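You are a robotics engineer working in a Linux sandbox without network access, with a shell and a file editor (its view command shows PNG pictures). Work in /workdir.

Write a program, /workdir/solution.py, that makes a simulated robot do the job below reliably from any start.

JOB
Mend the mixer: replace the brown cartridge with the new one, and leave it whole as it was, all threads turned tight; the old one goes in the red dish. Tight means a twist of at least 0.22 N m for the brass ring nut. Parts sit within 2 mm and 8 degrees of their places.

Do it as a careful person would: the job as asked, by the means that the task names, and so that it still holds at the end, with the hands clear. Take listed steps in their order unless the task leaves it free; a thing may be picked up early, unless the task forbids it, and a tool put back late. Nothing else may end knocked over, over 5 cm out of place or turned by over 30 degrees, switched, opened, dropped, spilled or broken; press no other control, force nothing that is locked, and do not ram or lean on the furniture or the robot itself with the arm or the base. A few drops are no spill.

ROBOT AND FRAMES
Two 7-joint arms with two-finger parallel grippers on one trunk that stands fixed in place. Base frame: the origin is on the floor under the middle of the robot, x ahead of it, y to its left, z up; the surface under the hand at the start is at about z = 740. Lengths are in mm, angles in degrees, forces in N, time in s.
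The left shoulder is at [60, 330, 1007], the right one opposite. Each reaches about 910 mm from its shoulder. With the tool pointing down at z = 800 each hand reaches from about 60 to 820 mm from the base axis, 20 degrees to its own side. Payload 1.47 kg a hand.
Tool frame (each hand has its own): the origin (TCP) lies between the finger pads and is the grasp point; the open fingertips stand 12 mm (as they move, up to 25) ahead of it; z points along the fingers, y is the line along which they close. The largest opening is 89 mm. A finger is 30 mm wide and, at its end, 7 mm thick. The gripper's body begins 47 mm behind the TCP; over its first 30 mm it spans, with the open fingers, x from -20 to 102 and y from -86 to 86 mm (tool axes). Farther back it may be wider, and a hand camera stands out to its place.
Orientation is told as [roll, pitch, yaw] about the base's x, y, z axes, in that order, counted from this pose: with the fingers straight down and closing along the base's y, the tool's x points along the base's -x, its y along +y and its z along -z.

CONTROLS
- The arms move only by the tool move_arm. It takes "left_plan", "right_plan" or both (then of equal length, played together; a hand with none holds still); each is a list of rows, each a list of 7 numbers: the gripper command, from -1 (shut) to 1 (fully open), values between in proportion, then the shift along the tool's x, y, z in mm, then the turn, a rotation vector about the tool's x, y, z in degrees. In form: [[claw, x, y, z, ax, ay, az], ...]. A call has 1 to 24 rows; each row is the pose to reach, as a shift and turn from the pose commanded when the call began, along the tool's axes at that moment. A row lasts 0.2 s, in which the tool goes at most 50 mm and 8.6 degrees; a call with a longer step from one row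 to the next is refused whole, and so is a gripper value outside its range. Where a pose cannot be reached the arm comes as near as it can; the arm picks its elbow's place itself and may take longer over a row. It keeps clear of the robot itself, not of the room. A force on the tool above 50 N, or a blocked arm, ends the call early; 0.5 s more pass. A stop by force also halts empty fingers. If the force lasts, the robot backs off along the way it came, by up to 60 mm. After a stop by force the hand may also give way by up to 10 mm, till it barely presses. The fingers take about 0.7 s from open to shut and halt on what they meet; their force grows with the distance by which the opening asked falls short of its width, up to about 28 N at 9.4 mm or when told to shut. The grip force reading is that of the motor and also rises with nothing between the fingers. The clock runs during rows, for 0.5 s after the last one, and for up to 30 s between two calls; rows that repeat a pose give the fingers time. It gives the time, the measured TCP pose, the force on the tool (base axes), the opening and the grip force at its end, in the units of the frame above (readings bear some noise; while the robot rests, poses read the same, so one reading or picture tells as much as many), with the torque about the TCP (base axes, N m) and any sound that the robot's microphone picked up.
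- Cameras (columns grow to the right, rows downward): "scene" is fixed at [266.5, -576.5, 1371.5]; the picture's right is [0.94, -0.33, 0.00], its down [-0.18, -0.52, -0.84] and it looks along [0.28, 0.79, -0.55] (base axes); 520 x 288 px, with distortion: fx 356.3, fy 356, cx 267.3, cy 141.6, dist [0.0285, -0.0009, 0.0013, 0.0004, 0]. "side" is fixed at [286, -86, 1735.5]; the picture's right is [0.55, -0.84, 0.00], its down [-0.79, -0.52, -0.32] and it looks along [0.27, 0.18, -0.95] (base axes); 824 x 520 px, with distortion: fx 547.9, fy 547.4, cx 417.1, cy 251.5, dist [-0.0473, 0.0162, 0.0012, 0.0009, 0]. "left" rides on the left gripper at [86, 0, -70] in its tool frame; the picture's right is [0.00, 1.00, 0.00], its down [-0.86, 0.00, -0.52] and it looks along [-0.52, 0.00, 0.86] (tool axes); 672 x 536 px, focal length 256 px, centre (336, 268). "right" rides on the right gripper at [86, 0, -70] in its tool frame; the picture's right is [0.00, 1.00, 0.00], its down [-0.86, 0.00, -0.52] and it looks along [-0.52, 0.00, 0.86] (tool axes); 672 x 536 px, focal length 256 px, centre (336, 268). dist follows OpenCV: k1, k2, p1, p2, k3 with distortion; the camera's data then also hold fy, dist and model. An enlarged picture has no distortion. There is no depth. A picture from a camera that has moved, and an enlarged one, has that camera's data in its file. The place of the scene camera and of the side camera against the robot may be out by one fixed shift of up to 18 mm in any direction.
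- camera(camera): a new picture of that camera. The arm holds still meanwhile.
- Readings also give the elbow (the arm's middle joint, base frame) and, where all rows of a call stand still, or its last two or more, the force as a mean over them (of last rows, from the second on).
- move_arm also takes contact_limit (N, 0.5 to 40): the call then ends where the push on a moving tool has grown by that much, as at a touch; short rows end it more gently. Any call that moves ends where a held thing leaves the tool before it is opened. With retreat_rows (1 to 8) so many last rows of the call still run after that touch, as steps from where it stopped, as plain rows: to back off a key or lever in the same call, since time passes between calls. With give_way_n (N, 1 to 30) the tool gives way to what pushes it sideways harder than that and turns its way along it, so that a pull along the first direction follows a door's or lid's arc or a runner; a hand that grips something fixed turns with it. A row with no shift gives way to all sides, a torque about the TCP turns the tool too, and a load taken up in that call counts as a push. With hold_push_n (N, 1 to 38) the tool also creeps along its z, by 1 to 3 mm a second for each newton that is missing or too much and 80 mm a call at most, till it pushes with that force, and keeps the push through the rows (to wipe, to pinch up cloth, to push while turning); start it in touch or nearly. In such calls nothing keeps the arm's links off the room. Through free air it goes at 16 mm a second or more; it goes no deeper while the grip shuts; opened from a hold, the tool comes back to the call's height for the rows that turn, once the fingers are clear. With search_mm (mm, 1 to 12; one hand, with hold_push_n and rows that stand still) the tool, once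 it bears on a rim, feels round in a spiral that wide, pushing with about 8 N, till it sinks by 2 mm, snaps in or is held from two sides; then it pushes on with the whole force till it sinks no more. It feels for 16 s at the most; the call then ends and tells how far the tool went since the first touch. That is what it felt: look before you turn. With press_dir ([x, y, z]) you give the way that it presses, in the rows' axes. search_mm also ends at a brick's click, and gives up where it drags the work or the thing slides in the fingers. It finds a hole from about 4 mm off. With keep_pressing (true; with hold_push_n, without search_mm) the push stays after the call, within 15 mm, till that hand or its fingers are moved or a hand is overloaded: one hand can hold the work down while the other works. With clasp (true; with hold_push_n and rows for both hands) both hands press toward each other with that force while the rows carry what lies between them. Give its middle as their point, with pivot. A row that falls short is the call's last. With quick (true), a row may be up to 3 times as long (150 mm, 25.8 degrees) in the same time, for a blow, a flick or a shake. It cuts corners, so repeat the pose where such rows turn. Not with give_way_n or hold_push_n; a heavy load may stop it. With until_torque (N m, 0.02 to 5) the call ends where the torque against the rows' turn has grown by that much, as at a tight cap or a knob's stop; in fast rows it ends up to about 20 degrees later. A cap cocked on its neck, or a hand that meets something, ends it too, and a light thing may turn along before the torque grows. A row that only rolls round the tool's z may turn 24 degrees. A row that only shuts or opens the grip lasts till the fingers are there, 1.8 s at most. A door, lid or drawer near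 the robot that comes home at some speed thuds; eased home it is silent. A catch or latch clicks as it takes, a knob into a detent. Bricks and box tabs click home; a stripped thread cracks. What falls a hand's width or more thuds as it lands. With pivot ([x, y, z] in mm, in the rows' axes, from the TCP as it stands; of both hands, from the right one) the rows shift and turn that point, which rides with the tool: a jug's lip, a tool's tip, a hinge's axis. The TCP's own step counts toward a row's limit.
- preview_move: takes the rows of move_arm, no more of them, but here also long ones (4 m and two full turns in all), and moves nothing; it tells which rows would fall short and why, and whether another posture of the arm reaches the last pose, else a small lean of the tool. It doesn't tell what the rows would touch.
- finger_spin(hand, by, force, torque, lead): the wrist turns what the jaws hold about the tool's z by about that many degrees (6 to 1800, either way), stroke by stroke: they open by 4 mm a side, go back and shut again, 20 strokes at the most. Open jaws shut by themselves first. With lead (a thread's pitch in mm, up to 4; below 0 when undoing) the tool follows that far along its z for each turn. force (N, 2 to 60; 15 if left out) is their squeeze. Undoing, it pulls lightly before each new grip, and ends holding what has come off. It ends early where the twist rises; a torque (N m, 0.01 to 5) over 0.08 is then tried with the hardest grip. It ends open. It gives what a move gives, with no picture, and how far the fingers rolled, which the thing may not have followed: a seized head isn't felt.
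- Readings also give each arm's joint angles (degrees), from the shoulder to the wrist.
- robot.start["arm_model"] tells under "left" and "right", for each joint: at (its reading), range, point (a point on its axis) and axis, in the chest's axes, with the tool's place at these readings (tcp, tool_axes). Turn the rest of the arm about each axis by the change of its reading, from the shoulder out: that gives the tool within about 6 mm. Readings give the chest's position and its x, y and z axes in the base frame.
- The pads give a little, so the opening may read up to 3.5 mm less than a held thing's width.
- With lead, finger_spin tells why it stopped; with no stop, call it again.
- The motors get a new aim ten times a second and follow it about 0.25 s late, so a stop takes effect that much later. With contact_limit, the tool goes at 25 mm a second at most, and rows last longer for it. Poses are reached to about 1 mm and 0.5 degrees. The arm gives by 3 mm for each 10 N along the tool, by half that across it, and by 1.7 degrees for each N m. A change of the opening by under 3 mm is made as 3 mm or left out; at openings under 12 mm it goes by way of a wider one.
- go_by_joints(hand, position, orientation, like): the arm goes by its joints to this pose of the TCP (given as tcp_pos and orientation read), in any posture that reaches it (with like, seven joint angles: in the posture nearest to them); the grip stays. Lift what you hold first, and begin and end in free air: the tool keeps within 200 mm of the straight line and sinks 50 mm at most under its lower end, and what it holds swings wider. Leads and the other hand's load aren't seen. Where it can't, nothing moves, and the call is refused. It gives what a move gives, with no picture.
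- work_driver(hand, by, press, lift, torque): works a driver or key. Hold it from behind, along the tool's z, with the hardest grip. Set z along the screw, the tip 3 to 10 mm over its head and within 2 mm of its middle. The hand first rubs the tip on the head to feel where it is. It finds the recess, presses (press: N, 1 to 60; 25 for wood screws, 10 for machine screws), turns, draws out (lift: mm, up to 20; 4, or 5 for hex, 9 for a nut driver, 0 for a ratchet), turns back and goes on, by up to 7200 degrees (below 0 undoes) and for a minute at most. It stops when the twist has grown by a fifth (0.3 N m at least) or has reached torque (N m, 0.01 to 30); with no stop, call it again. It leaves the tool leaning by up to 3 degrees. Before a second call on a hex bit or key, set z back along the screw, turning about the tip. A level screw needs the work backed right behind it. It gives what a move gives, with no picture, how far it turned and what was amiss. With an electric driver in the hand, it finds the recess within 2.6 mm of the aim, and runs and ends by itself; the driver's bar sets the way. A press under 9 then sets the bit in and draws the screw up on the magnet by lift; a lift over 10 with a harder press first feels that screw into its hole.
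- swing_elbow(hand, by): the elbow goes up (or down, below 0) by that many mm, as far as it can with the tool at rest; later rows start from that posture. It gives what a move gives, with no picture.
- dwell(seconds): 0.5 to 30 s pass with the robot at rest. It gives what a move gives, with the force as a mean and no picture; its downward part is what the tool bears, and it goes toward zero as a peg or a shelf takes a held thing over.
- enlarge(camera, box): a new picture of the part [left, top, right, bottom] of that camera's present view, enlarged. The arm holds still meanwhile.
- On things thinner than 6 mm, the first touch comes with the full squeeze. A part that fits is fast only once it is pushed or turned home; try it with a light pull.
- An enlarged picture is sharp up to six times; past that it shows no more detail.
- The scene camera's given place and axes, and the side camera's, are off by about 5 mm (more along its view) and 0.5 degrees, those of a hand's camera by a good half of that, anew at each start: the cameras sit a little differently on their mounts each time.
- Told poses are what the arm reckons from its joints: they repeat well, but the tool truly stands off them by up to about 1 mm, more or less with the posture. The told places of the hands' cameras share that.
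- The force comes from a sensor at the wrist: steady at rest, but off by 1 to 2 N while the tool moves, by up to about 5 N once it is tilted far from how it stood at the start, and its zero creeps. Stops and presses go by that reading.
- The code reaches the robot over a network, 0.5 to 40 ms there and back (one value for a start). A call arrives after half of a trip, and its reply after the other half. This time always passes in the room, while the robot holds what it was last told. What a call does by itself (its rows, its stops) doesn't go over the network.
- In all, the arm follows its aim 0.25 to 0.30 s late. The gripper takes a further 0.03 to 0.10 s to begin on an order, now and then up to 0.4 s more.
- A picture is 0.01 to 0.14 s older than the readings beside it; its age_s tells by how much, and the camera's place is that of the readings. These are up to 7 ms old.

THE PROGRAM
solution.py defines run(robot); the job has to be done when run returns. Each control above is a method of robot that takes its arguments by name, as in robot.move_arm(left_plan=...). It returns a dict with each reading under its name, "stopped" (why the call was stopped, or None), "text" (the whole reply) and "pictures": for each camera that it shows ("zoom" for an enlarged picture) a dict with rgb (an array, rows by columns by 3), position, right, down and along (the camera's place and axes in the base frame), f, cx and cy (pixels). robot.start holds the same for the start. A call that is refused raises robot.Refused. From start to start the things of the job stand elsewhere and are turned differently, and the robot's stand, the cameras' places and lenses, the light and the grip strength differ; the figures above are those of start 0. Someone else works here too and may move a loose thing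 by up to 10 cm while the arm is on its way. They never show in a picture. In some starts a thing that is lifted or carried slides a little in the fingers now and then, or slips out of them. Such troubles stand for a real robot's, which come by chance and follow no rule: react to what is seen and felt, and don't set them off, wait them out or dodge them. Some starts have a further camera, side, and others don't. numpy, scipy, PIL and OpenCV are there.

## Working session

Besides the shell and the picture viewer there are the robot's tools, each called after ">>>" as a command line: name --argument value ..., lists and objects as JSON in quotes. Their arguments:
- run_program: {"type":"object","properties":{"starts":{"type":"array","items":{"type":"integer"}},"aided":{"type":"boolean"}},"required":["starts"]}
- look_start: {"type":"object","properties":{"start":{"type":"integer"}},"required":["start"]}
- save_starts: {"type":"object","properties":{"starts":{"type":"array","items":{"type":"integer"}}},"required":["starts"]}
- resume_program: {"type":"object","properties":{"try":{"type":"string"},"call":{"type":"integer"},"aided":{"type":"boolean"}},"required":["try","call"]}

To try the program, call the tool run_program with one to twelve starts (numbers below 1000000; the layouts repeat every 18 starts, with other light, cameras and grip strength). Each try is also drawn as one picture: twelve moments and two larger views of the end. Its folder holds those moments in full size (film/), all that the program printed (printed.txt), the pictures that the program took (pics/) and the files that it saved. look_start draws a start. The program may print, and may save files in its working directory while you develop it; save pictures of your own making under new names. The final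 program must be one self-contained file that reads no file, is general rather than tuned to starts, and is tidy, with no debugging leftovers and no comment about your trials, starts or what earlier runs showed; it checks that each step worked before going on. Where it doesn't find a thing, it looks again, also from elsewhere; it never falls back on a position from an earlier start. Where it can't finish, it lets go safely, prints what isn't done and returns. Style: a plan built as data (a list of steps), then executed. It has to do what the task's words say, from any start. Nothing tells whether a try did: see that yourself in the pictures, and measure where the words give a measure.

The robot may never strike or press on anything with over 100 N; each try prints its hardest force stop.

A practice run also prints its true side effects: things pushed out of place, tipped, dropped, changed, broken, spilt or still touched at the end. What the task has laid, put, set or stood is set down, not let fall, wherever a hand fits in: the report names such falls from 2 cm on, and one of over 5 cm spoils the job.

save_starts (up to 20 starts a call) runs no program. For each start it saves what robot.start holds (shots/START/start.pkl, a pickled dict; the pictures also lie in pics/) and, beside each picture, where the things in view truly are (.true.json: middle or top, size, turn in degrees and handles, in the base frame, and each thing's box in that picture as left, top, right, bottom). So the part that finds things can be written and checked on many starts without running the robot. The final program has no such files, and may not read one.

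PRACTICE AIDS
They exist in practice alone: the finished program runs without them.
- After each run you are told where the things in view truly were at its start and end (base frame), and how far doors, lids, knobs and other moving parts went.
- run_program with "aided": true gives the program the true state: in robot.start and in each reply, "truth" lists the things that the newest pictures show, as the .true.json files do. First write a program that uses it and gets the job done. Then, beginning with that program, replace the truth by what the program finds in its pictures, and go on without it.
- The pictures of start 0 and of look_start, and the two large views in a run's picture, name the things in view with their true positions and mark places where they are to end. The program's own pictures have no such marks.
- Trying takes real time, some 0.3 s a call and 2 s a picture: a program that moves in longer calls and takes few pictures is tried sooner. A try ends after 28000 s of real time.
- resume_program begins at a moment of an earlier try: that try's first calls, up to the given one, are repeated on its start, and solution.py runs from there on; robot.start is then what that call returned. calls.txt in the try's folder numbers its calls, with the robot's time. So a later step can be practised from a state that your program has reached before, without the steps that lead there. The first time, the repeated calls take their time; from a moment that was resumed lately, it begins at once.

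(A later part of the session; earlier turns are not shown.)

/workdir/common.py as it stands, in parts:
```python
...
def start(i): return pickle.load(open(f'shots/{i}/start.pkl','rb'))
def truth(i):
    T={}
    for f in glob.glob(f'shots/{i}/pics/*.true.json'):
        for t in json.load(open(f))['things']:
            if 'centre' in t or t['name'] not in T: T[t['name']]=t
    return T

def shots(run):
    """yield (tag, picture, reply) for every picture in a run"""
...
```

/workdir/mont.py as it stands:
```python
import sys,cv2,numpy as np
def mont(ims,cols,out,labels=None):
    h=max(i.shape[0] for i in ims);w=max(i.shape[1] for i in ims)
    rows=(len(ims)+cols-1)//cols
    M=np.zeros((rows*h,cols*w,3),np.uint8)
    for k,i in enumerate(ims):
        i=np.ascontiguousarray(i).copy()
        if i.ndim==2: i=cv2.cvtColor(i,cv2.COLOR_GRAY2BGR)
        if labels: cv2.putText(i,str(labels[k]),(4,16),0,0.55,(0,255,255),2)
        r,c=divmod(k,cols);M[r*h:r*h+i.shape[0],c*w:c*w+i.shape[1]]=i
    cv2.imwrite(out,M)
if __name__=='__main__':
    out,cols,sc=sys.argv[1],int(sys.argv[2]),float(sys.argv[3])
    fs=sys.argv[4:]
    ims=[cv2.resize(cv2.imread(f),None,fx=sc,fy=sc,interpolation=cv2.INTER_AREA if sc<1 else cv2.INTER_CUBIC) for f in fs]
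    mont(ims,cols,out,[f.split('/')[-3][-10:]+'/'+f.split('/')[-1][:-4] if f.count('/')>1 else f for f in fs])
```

```bash
cd /workdir; cat solution.py; cat t_cal.py; ls runs; ls runs/010_start1 runs/010_start1/pics | head -80
```

```text
import math
import numpy as np
import cv2
from scipy.spatial.transform import Rotation as Rot

R0 = np.diag([-1.0, 1.0, -1.0])

def ori(yaw=0.0, pitch=0.0, roll=0.0):
    return Rot.from_euler('xyz', [roll, pitch, yaw], degrees=True).as_matrix() @ R0

def project(pic, P):
    d = np.asarray(P, float) - pic['position']
    z = d @ pic['along']
    return np.stack([pic['cx'] + pic['f'] * (d @ pic['right']) / z, pic['cy'] + pic['f'] * (d @ pic['down']) / z], -1)

class Arm:
    def __init__(s, robot, side):
        s.r, s.side = robot, side
        s.last = robot.start
        s.p = np.array(robot.start[side + '_tcp_pos'], float)
        o = robot.start[side + '_orientation']
        s.R = ori(o[2], o[1], o[0])
        s.g = 1.0 if robot.start[side+'_width']>85 else -1.0
    def sync(s, rep=None):
        rep = rep or s.last
        s.last = rep
        s.p = np.array(rep[s.side + '_tcp_pos'], float)
        o = rep[s.side + '_orientation']
        s.R = ori(o[2], o[1], o[0])
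    def show(s, tag=''):
        l = s.last; k = s.side + '_'
        print(tag, 't', l['t'], 'p', l[k+'tcp_pos'], 'o', l[k+'orientation'], 'F', l[k+'ft_force'], 'T', l[k+'ft_torque'], 'w', l[k+'width'], 'gf', l[k+'grip_force'], 'j7', l[k+'joint angles'][6])
        for line in l['text'].split('\n'):
            if not line.startswith(('left_', 'right_', 't:', 'chest', 'left joints', 'right joints')): print('     |', line)
    def rows(s, p, R, step=40, astep=8, g=None, n=None):
        d = s.R.T @ (np.asarray(p, float) - s.p)
        rv = Rot.from_matrix(s.R.T @ R).as_rotvec(degrees=True)
        n = n or max(1, math.ceil(np.linalg.norm(d) / step), math.ceil(np.linalg.norm(rv) / astep))
        return [[s.g if g is None else g, *(d * k / n), *(rv * k / n)] for k in range(1, n + 1)]
    def go(s, p=None, R=None, step=40, astep=8, hold=0, **kw):
        p = s.p if p is None else np.asarray(p, float)
        R = s.R if R is None else R
        while True:
            rows = s.rows(p, R, step, astep)
            done = len(rows) + hold <= 24
            rows = rows + [rows[-1]] * hold if done else rows[:min(24,len(rows)-1)]
            s.last = s.r.move_arm(**{s.side + '_plan': [[float(x) for x in r] for r in rows]}, **kw)
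            if s.last['stopped'] or 'hold_push_n' in kw or 'give_way_n' in kw:
                s.sync(); return s.last
            s.p = s.p + s.R @ np.array(rows[-1][1:4]); s.R = s.R @ Rot.from_rotvec(rows[-1][4:], degrees=True).as_matrix()
            if done: return s.last
    def grip(s, w):
        s.g = float(np.clip(w / 89 * 2 - 1, -1, 1))
        s.last = s.r.move_arm(**{s.side + '_plan': [[s.g, 0, 0, 0, 0, 0, 0]] * 2})
        return s.last
    def zoom(s, P, half=56, cam=None):
        cam = cam or s.side
        pic = s.r.camera(camera=cam)['pictures'][cam]
        u, v = project(pic, P)
        return s.r.enlarge(camera=cam, box=[int(u - half), int(v - half*0.8), int(u + half), int(v + half*0.8)])['pictures']['zoom']

def tr(rep):
    for t in rep.get('truth', []):
        if 'centre' in t and any(k in t['name'] for k in ('cartridge','dome','lever','nut')): print('     T', t['name'], t['centre'], t['yaw'], t['tilt'], t['foot_top_z'])

def run(robot):
    L = Arm(robot, 'left'); R = Arm(robot, 'right')
    T = {}
    def upd(rep):
        for t in rep.get('truth', []):
            if 'centre' in t: T[t['name']] = t
        return rep
    upd(robot.start)
    def look(P, half, tag):
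        pic = upd(robot.camera(camera='left'))['pictures']['left']
        u, v = project(pic, P)
        u = np.clip(u, half, 672-half); v = np.clip(v, half*.8, 536-half*.8)
        upd(robot.enlarge(camera='left', box=[int(u - half), int(v - half*0.8), int(u + half), int(v + half*0.8)]))
        robot.log[-1][1]['tag'] = tag
    def axis(name):
        t = T[name]; c = np.array(t['centre'][:2])
        if 'lever' in name: c = c + 31.2 * np.array([-math.sin(math.radians(t['yaw'])), math.cos(math.radians(t['yaw']))])
        return c
    def go(p, yaw=None, **kw):
        L.go(p, None if yaw is None else ori(yaw), **kw)
        if not L.last['stopped'] and np.linalg.norm(np.array(L.last['left_tcp_pos']) - p) > 2 and not kw.get('soft'):
            print('resync'); L.sync(); L.go(p, None if yaw is None else ori(yaw), **kw)
        if 'heard' in L.last['text'] or (L.last['stopped'] and 'contact_limit' not in kw): L.show('ev')
    def rel(name, tag):
        t = T[name]; p = np.array(L.last['left_tcp_pos'])
        print(tag, name, 't', L.last['t'], 'rel', np.round(axis(name) - p[:2], 1), round(t['centre'][2] - p[2], 1), 'yaw', t['yaw'], 'tilt', t['tilt'], 'w', L.last['left_width'])
    X, Y = axis('chrome dome cover')
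    R.go([330, -330, 1100])
    go([X-90, Y, 1020], 0); look([X, Y, 904], 70, 'survey')
    r = robot.preview_move(left_plan=[[1, -100, 0, 0, 0, 0, 0], [1, -400, 0, 0, 0, 0, 0]]); print({k: v for k, v in r.items() if k not in ('truth',) and not k.startswith(('left_', 'right_'))})
    go([X, Y, 940], 0); look([X, Y, 904], 75, 'cal')
    for a in (90, 180, 270):
        go([X, Y, 940], a, astep=22); look([X, Y, 904], 75, 'cal')
    go([X, Y, 940], 180, astep=22)
    go([X-60, Y+40, 980], 180); look([X, Y, 904], 56, 'cal')
    go([X-60, Y+40, 980], 90, astep=22); look([X, Y, 904], 56, 'cal')
    go([X, Y, 940], 0)
    parts = [('chrome mixer lever', 906, 65, (35, 220), 30, 878), ('chrome dome cover', 887, 65, (-75, 125), 30, 857),
             ('brass ring nut', 884.5, 55, (35, 125), 30, 853.5), ('brown cartridge', 885, 45, (-170, 50), 30, 819)]
    for name, zg, w, (dx, dy), yaw, zb in parts:
        go([X, Y, 940], 0); look([X, Y, zg-10], 75, 'tap ' + name); L.grip(w)
        X, Y = axis('mixer tap body') + [24, 0] if 'mixer tap body' in T else (X, Y)
        go([X, Y, zg], 0); L.grip(0)
        if 'nut' in name:
            z = zg; L.grip(52); go([X, Y, z], 30, astep=22); L.grip(0)
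            for k in range(6):
                L.go([X, Y, z+.56], ori(165), astep=20); z += 1.125; L.go([X, Y, z], ori(300), astep=20)
                L.go([X, Y, z+3]); 
                if L.last['left_tcp_pos'][2] > z + 1.6: break
                L.go([X, Y, z]); L.grip(52); L.go([X, Y, z], ori(165), astep=22); L.go([X, Y, z], ori(30), astep=22); L.grip(0)
            go([X, Y, 940]); go([X, Y, 940], 165, astep=22); go([X, Y, 940], 0, astep=22); zg = z
        else:
            L.go([X, Y, zg+12], step=4); go([X, Y, 940])
        look([X, Y, 925], 100, 'held ' + name); rel(name, 'lifted')
        go([X+dx, Y+dy, 940], yaw)
        zs = (749 if dx > -130 else 740) + zg - zb
        go([X+dx, Y+dy, zs+14]); look([X+dx, Y+dy, zs], 100, 'held ' + name); rel(name, 'carried')
        go([X+dx, Y+dy, zs-5], step=3, contact_limit=2.5); L.grip(w); L.sync(); go([X+dx, Y+dy, 940], yaw)
    go([X, Y, 940], 0); look([X, Y, 857], 75, 'bore')
    for name, zg, w, (dx, dy), yaw, zb in parts[::-1]:
        go([X+dx, Y+dy, 940], yaw); look([X+dx, Y+dy, 770], 120, 'far ' + name); rel(name, 'far')
        if T[name]['tilt'] > 10: print('tilted', T[name]); break
        x, y = axis(name); zs = T[name]['foot_top_z'][0] + zg - zb + (4 if 'nut' in name else 0)
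        go([x, y, 940], yaw); L.grip(w); go([x, y, zs+50]); look([x, y, zs-10], 75, 'near ' + name); rel(name, 'near')
        x, y = axis(name); go([x, y, zs+50]); go([x, y, zs], step=5, contact_limit=6); L.grip(0)
        look([x, y, zs-10], 100, 'held ' + name); rel(name, 'gripped')
        go([x, y, 940], yaw); go([X, Y, 940], 0); look([X, Y, 925], 100, 'held ' + name); rel(name, 'over')
        if L.last['left_width'] < 5: break
        go([X, Y, zg+2], step=5, contact_limit=6); L.show('in')
        if 'nut' in name:
            z = L.last['left_tcp_pos'][2]
            for k in range(4):
                L.grip(52); L.go([X, Y, z], ori(150), astep=22); L.go([X, Y, z], ori(300), astep=22); L.grip(0)
                L.go([X, Y, z-.56], ori(165), astep=20); z -= 1.125; L.go([X, Y, z], ori(30), astep=20)
            L.show('nut')
        L.grip(w); L.sync(); go([X, Y, 940])
    L.grip(89); go([X, Y, 940], 0); look([X, Y, 904], 75, 'end')

import pickle as _pickle
class _Spy:
    def __init__(s, robot):
        s._r = robot; s.start = robot.start; s.Refused = robot.Refused; s.log = [('start', {}, s._strip(robot.start))]
    def _strip(s, rep):
        o = dict(rep)
        o['pictures'] = {c: {k: v for k, v in p.items() if k != 'rgb'} for c, p in rep.get('pictures', {}).items()}
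        return o
    def __getattr__(s, name):
        fn = getattr(s._r, name)
        def call(**kw):
            rep = fn(**kw)
            s.log.append((name, kw, s._strip(rep)))
            return rep
        return call
_run = run
def run(robot):
    spy = _Spy(robot)
    try:
        _run(spy)
    finally:
        _pickle.dump(spy.log, open('log.pkl', 'wb'))
from common import *
from scipy.optimize import least_squares
def dots(pic,c):
    step=.1;g=np.arange(-25,25,step)
    X,Y=np.meshgrid(g+c[0]-10,g+c[1])
    uv=project(pic,np.stack([X,Y,X*0+904],-1)).astype(np.float32)
    im=cv2.remap(pic['rgb'],uv[...,0],uv[...,1],1).astype(np.float32)
    im=cv2.GaussianBlur(im,(0,0),1.5)
    s=im.sum(2)+30
    out=[]
    k=np.hypot(*np.mgrid[-45:46,-45:46])*step
    K=(k<2.3)/(k<2.3).sum()-((k>3.3)&(k<4.5))/((k>3.3)&(k<4.5)).sum()
    for ch in ((im[...,0]-np.maximum(im[...,1],im[...,2]))/s,(im[...,2]-im[...,0])/s):
        r=cv2.filter2D(ch,-1,K)
        j,i=np.unravel_index(r.argmax(),r.shape)
        d=np.hypot(X-X[j,i],Y-Y[j,i])
        lo=np.median(ch[(d>3.5)&(d<4.5)]);hi=np.median(ch[d<2])
        w=np.clip((ch-lo)/(hi-lo)*3-1,0,1)*(d<4)
        P=[(X*w).sum()/w.sum(),(Y*w).sum()/w.sum(),904]
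        out.append(project(pic,P))
    return out
def corr(pic,d):
    M=np.array([pic['right'],pic['down'],pic['along']])
    q=dict(pic);q['position']=pic['position']+M.T@d[:3]
    M2=Rot.from_rotvec(d[3:6],degrees=True).as_matrix()@M
    q['right'],q['down'],q['along']=M2
    return q
if __name__=='__main__':
  np.set_printoptions(precision=2,suppress=True,linewidth=160)
  CAL={}
  for st in (1,4,5,8,9,12,13,17):
    S=[s for s in shots(f'010_start{st}') if s['tag'] in('cal',)]
    pics=[load_pic(s['file']) for s in S];c=np.array(truth(st)['chrome dome cover']['centre']);D=[dots(p,c) for p in pics]
    def res(x):
        r=[]
        for p,d in zip(pics,D):
            r+=list((project(corr(p,x[:6]),x[6:].reshape(2,3))-np.array(d)).ravel()/p['f']*130)
        return np.r_[np.array(r)/0.1,x[:3]/3,x[3:6]/.5,(x[8]-904.2)/.05,(x[11]-904.2)/.05]
    x=least_squares(res,np.r_[np.zeros(6),c[0]-10,c[1]+6,904,c[0]-10,c[1]-6,904]).x
    r=res(x)[:-8]*.1
    P=x[6:].reshape(2,3)
    off=[]
    for s,p in zip(S,pics):
        o=s['last']['left_orientation'];R=ori(o[2],o[1],o[0]);q=corr(p,x[:6])
        off.append(np.r_[R.T@(p['position']-s['last']['left_tcp_pos']),R.T@(q['position']-s['last']['left_tcp_pos']),R.T@q['along']*100])
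    off=np.array(off)
    print(st,'d',x[:6],'mid',P.mean(0)-[c[0],c[1],0],'sep %.2f'%np.linalg.norm(P[0]-P[1]),'rms %.2f'%r.std(),'told',off.mean(0)[:3],off.std(0)[:3].max().round(2),'true',off.mean(0)[3:])
    CAL[st]=x
  pickle.dump(CAL,open('cal010.pkl','wb'))
002_start0
003_start0
004_start0
005_start0
006_start0
007_start0
008_start0
009_start0
010_start1
010_start12
010_start13
010_start17
010_start4
010_start5
010_start8
010_start9
runs/010_start1:
calls.txt
film
film.png
log.pkl
pics
printed.txt
solution.py

runs/010_start1/pics:
000_left.json
000_left.png
000_right.json
000_right.png
000_scene.json
000_scene.png
000_side.json
000_side.png
003_left.json
003_left.png
004_zoom.json
004_zoom.png
008_left.json
008_left.png
009_zoom.json
009_zoom.png
011_left.json
011_left.png
012_zoom.json
012_zoom.png
014_left.json
014_left.png
015_zoom.json
015_zoom.png
018_left.json
018_left.png
019_zoom.json
019_zoom.png
022_left.json
022_left.png
023_zoom.json
023_zoom.png
026_left.json
026_left.png
027_zoom.json
027_zoom.png
030_left.json
030_left.png
031_zoom.json
031_zoom.png
039_left.json
039_left.png
040_zoom.json
040_zoom.png
043_left.json
043_left.png
044_zoom.json
044_zoom.png
051_left.json
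051_left.png
052_zoom.json
052_zoom.png
059_left.json
059_left.png
060_zoom.json
060_zoom.png
063_left.json
063_left.png
064_zoom.json
064_zoom.png
070_left.json
070_left.png
071_zoom.json
071_zoom.png
127_left.json
127_left.png
128_zoom.json
128_zoom.png
132_left.json
132_left.png
```

```bash
cd /workdir; cat > t1.py <<'E'
from common import *
from mont import mont
import sys
run=sys.argv[1]
S=[s for s in shots(run) if s['cam']=='zoom']
print([(s['i'],s['tag']) for s in S])
ims=[cv2.resize(cv2.imread(s['file']),None,fx=.45,fy=.45,interpolation=cv2.INTER_AREA) for s in S]
mont(ims,6,'v/m.png',[f"{s['i']} {s['tag'][:20]}" for s in S])
E
python t1.py 010_start1
```

```text
[(4, 'survey'), (8, 'cal'), (11, 'cal'), (14, 'cal'), (17, 'cal'), (21, 'cal'), (24, 'cal'), (28, 'tap chrome mixer lever'), (35, 'held chrome mixer lever'), (39, 'held chrome mixer lever'), (45, 'tap chrome dome cover'), (52, 'held chrome dome cover'), (56, 'held chrome dome cover'), (62, 'tap brass ring nut'), (108, 'held brass ring nut'), (112, 'held brass ring nut'), (118, 'tap brown cartridge'), (125, 'held brown cartridge'), (129, 'held brown cartridge'), (136, 'bore'), (139, 'far brown cartridge'), (144, 'near brown cartridge'), (149, 'held brown cartridge'), (153, 'held brown cartridge'), (159, 'far brass ring nut'), (164, 'near brass ring nut'), (169, 'held brass ring nut'), (173, 'held brass ring nut'), (203, 'far chrome dome cover'), (208, 'near chrome dome cover'), (213, 'held chrome dome cover'), (217, 'held chrome dome cover'), (223, 'far chrome mixer lever'), (228, 'near chrome mixer lever'), (233, 'held chrome mixer lever'), (237, 'held chrome mixer lever'), (244, 'end')]
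```

View /workdir/v/m.png

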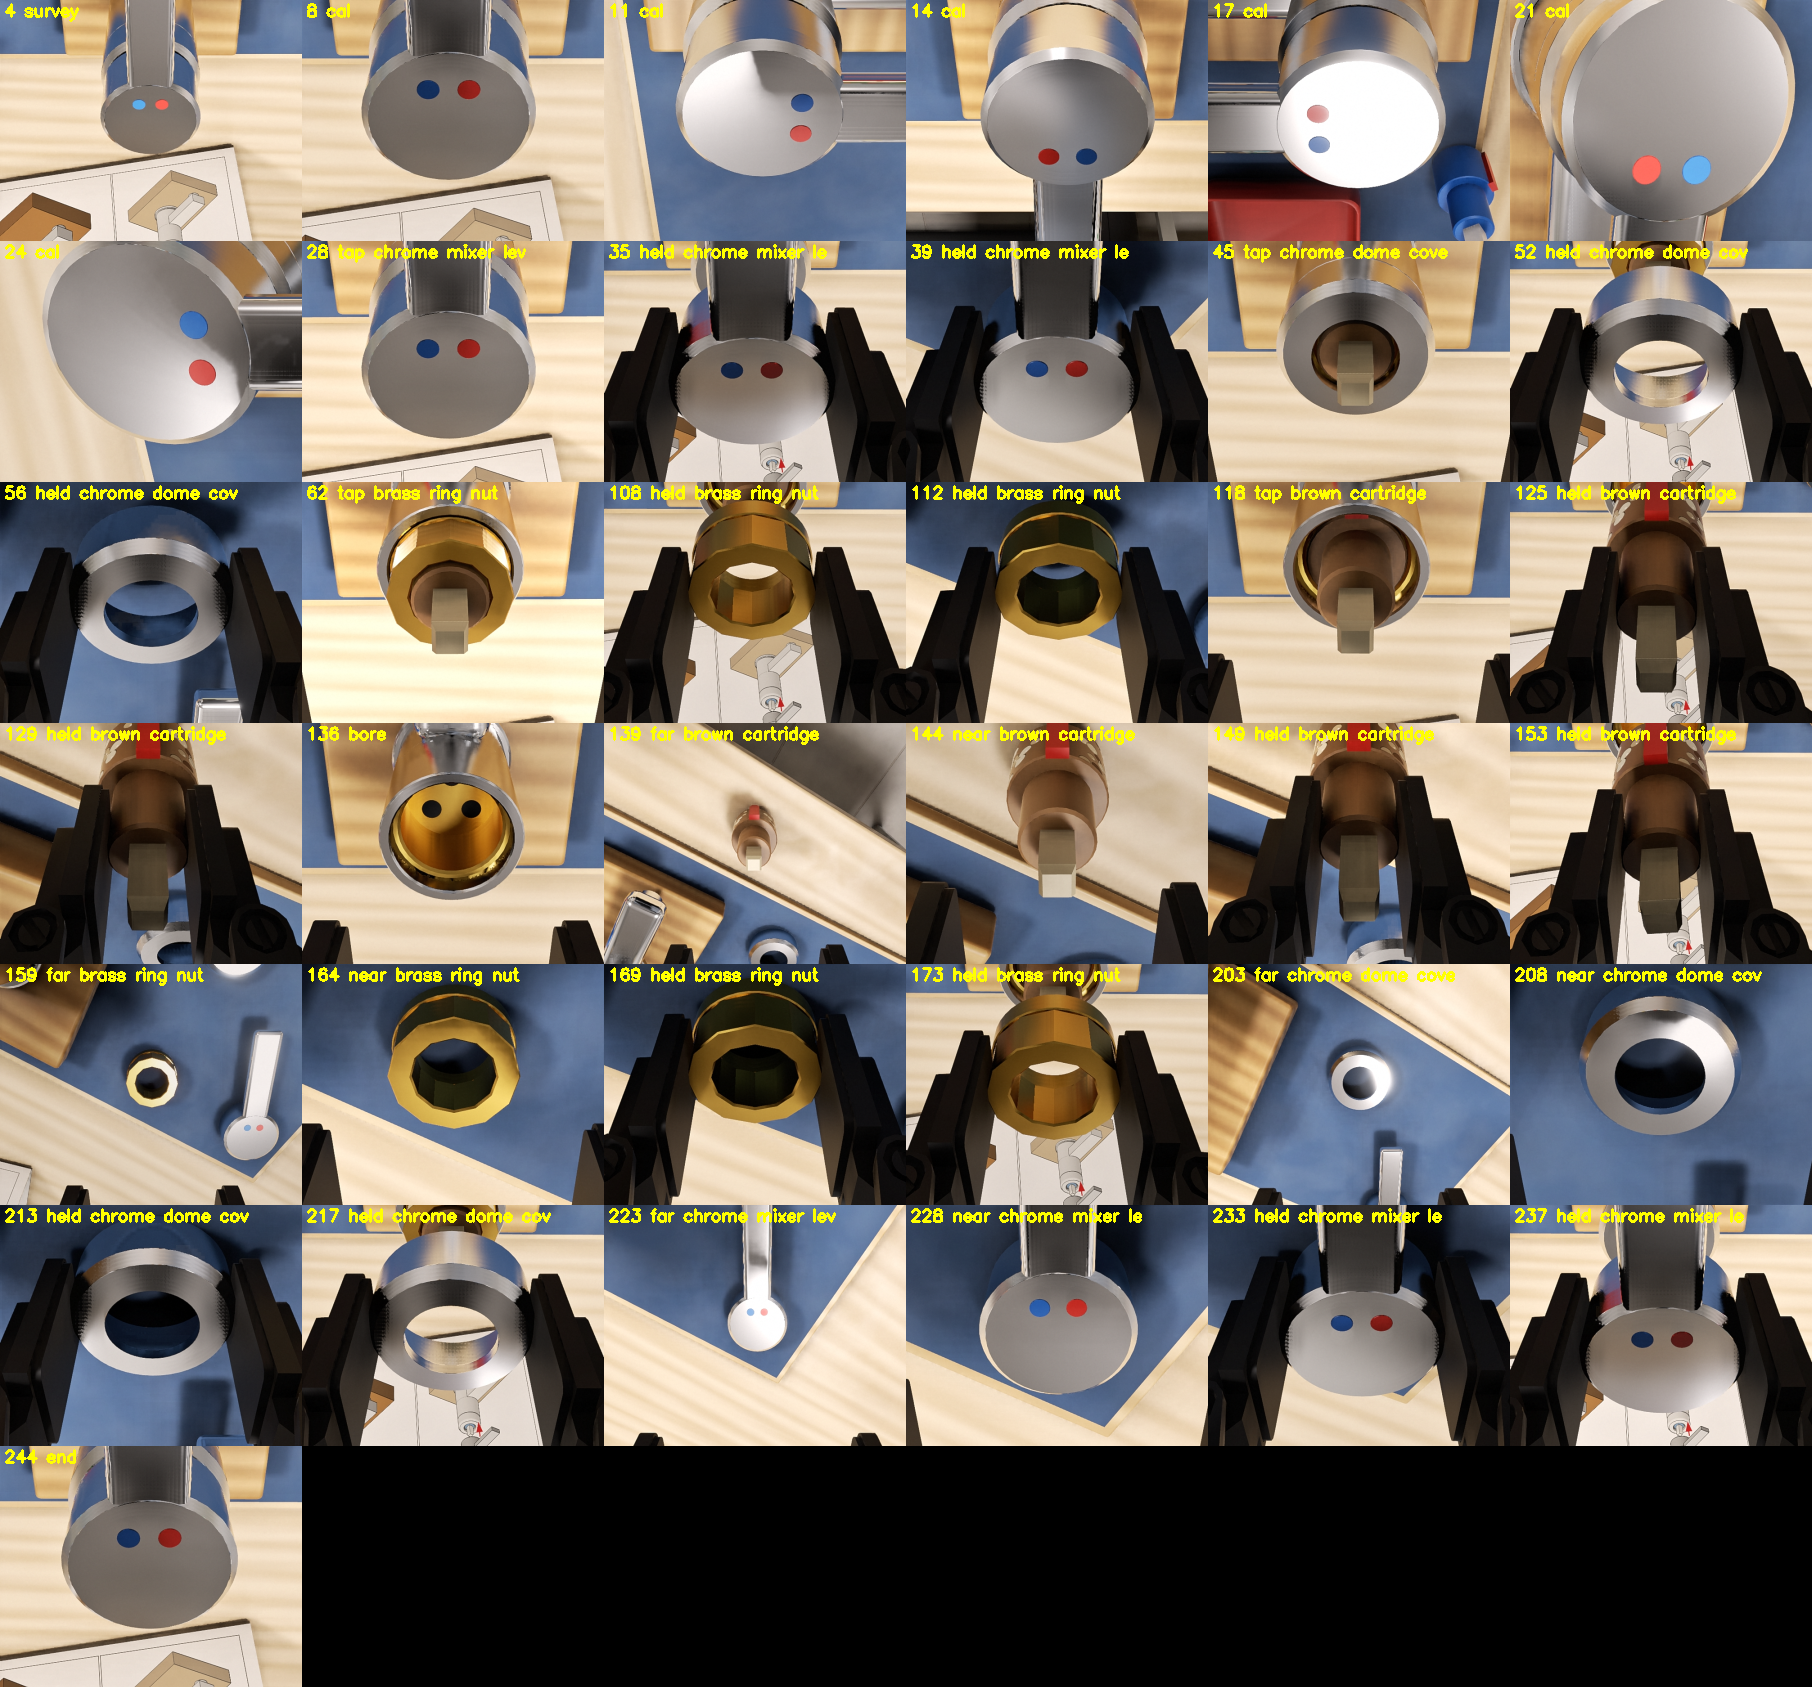

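View /workdir/start0/pics/000_left.png

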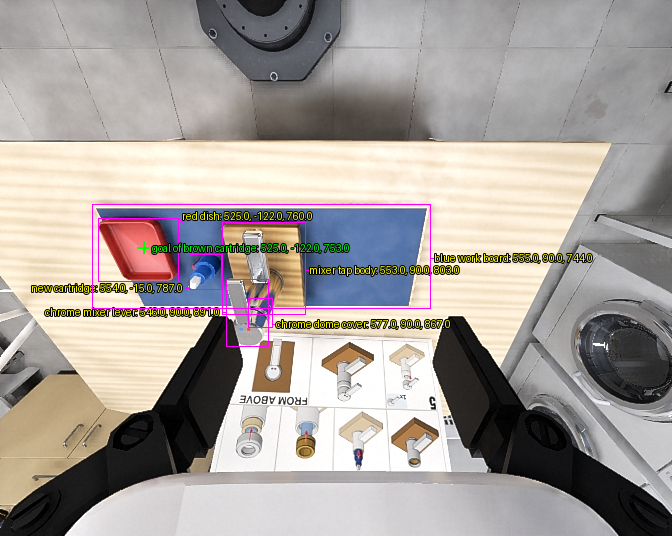

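```bash
cd /workdir; cat > t2.py <<'E'
from common import *
from mont import mont
ims=[]
for i in range(18):
    T=truth(i);s=start(i)
    ax=np.array(T['chrome dome cover']['centre'])
    n=T['new cartridge'];d=T['red dish']
    print(i,ax[:2],'new',np.round(np.array(n['centre'])-[*ax[:2],0]),n['yaw'],n['tilt'],'dish',np.round(np.array(d['centre'])-[*ax[:2],0]),d['yaw'],'L',s['left_tcp_pos'],'R',s['right_tcp_pos'],list(s['pictures']), [k for k in T if k not in('chrome dome cover','new cartridge','red dish','blue work board','mixer tap body','chrome mixer lever','goal of brown cartridge')])
    ims.append(cv2.resize(s['pictures']['left']['rgb'][:,:,::-1],None,fx=.55,fy=.55,interpolation=cv2.INTER_AREA))
mont(ims,5,'v/m.png',list(range(18)))
print(T)
E
python t2.py
```

```text
0 [577.  90.] new [ -23. -105.  787.] -21.0 0 dish [ -52. -212.  760.] -90.0 L [412.6, 209.9, 1080.4] R [366.1, -139.4, 1118.3] ['scene', 'right', 'left', 'side'] []
1 [677.  40.] new [  69. -156.  787.] 120.0 0 dish [ -52. -212.  760.] -90.0 L [370.0, 127.7, 1123.1] R [362.7, -148.1, 1117.4] ['scene', 'right', 'left', 'side'] []
2 [577.  90.] new [  62. -164.  787.] 47.0 0 dish [ -52. -212.  760.] -90.0 L [343.9, 187.0, 1132.4] R [378.7, -99.8, 1133.9] ['scene', 'right', 'left', 'side'] []Traceback (most recent call last):
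  File "/workdir/t2.py", line 8, in <module>
    print(i,ax[:2],'new',np.round(np.array(n['centre'])-[*ax[:2],0]),n['yaw'],n['tilt'],'dish',np.round(np.array(d['centre'])-[*ax[:2],0]),d['yaw'],'L',s['left_tcp_pos'],'R',s['right_tcp_pos'],list(s['pictures']), [k for k in T if k not in('chrome dome cover','new cartridge','red dish','blue work board','mixer tap body','chrome mixer lever','goal of brown cartridge')])
                                                                                                                 ~^^^^^^^^^^
KeyError: 'centre'
```

View /workdir/v/m.png

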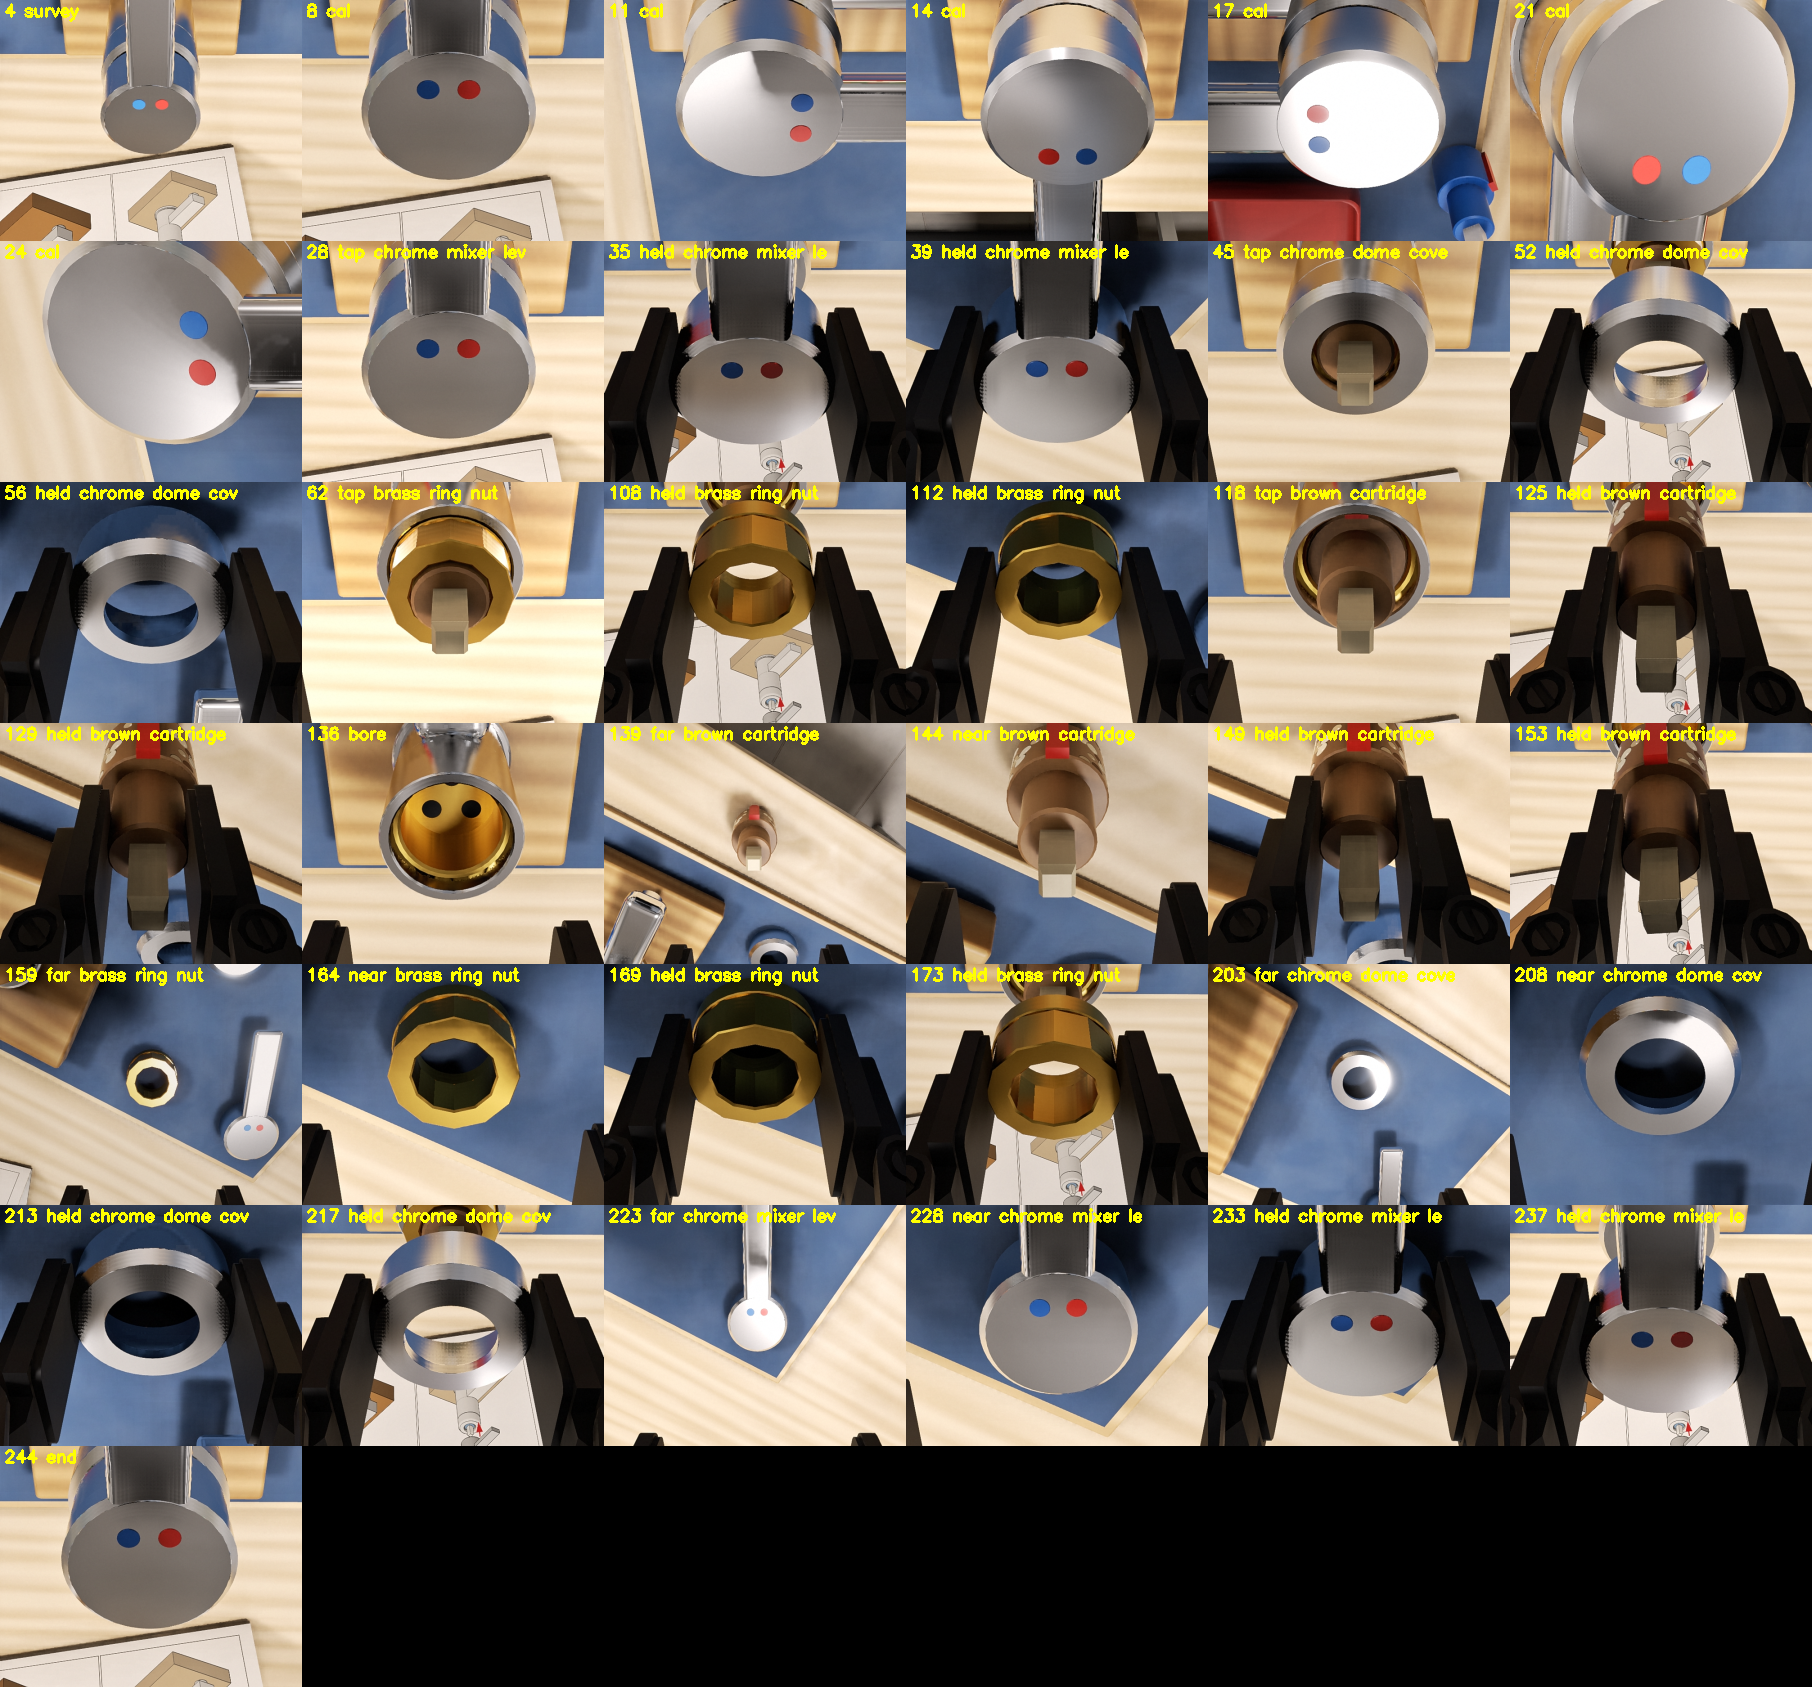

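```bash
cd /workdir; cat > t2.py <<'E'
from common import *
from mont import mont
ims=[]
for i in range(18):
    T=truth(i);s=start(i)
    ax=np.array(T['chrome dome cover']['centre'])
    n=T['new cartridge'];d=T['red dish']
    dd=(np.round(np.array(d['centre'])-[*ax[:2],0]),d['yaw']) if 'centre' in d else {k:v for k,v in d.items() if k not in('name','box')}
    print(i,ax[:2],'new',np.round(np.array(n['centre'])-[*ax[:2],0]),n['yaw'],n['tilt'],'dish',dd,'L',s['left_tcp_pos'],'R',s['right_tcp_pos'],len(s['pictures']))
    ims.append(cv2.resize(s['pictures']['left']['rgb'][:,:,::-1],None,fx=.55,fy=.55,interpolation=cv2.INTER_AREA))
mont(ims,5,'v/m.png',list(range(18)))
print(list(T))
E
python t2.py
```

```text
0 [577.  90.] new [ -23. -105.  787.] -21.0 0 dish (array([ -52., -212.,  760.]), -90.0) L [412.6, 209.9, 1080.4] R [366.1, -139.4, 1118.3] 4
1 [677.  40.] new [  69. -156.  787.] 120.0 0 dish (array([ -52., -212.,  760.]), -90.0) L [370.0, 127.7, 1123.1] R [362.7, -148.1, 1117.4] 4
2 [577.  90.] new [  62. -164.  787.] 47.0 0 dish (array([ -52., -212.,  760.]), -90.0) L [343.9, 187.0, 1132.4] R [378.7, -99.8, 1133.9] 4
3 [577. -10.] new [ 72. -98. 787.] -125.0 0 dish {'top': [632.0, -226.0, 753.0], 'size': [82.0, 102.0], 'yaw': 13.0} L [377.1, 104.8, 1084.2] R [326.5, -216.4, 1155.4] 4
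4 [677. 140.] new [ 145. -139.  757.] 89.0 90 dish {'top': [714.0, -78.0, 753.0], 'size': [82.0, 102.0], 'yaw': 81.0} L [377.2, 267.0, 1133.2] R [374.3, -116.5, 1147.9] 4
5 [527.  40.] new [  41. -149.  787.] 139.0 0 dish (array([ -52., -212.,  760.]), -90.0) L [350.7, 174.7, 1120.2] R [419.1, -196.1, 1073.4] 4
6 [677. 140.] new [  44. -181.  787.] 4.0 0 dish (array([ -52., -212.,  760.]), -90.0) L [402.3, 229.8, 1095.7] R [365.4, -140.4, 1113.0] 4
7 [527. 190.] new [ -22. -105.  787.] -156.0 0 dish (array([ -52., -212.,  760.]), -90.0) L [363.6, 285.7, 1143.7] R [389.5, -39.9, 1083.7] 4
8 [527. 190.] new [ 154. -207.  757.] 95.0 90 dish (array([ -52., -212.,  760.]), -90.0) L [370.6, 277.4, 1072.4] R [390.7, -26.5, 1061.5] 4
9 [627.  90.] new [  75. -151.  787.] -143.0 0 dish (array([ -52., -212.,  760.]), -90.0) L [417.0, 201.4, 1063.2] R [443.3, -207.3, 1118.8] 4
10 [627. 190.] new [  76. -161.  787.] -141.0 0 dish (array([ -52., -212.,  760.]), -90.0) L [385.4, 255.7, 1079.2] R [388.4, -52.4, 1087.9] 4
11 [627.  40.] new [  61. -194.  787.] -112.0 0 dish (array([ -52., -212.,  760.]), -90.0) L [366.5, 139.5, 1139.7] R [347.7, -179.8, 1131.6] 4
12 [627. -10.] new [  63. -104.  787.] -99.0 0 dish {'top': [575.0, -222.0, 753.0], 'size': [82.0, 102.0], 'yaw': -90.0} L [449.4, 110.8, 1054.8] R [337.8, -197.9, 1160.9] 4
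13 [627.  90.] new [  69. -152.  787.] -100.0 0 dish (array([ -52., -212.,  760.]), -90.0) L [408.1, 217.7, 1118.9] R [380.5, -93.4, 1090.7] 4
14 [627.  90.] new [ 128. -174.  778.] 111.0 0 dish (array([ -52., -212.,  760.]), -90.0) L [433.1, 163.1, 1058.8] R [359.1, -156.4, 1142.0] 4
15 [677. 140.] new [ -32. -119.  787.] -166.0 0 dish {'top': [701.0, -72.0, 753.0], 'size': [82.0, 102.0], 'yaw': 103.0} L [401.0, 231.1, 1065.6] R [384.2, -74.4, 1094.0] 4
16 [577. 140.] new [  -7. -119.  787.] 104.0 0 dish (array([ -52., -212.,  760.]), -90.0) L [403.2, 227.1, 1070.8] R [387.6, -56.0, 1071.8] 4
17 [677. 140.] new [ 129. -101.  758.] -109.0 90 dish {'top': [625.0, -72.0, 753.0], 'size': [82.0, 102.0], 'yaw': -90.0} L [347.9, 178.0, 1125.8] R [373.6, -116.1, 1141.1] 4
['new cartridge', 'chrome dome cover', 'chrome mixer lever', 'red dish']
```

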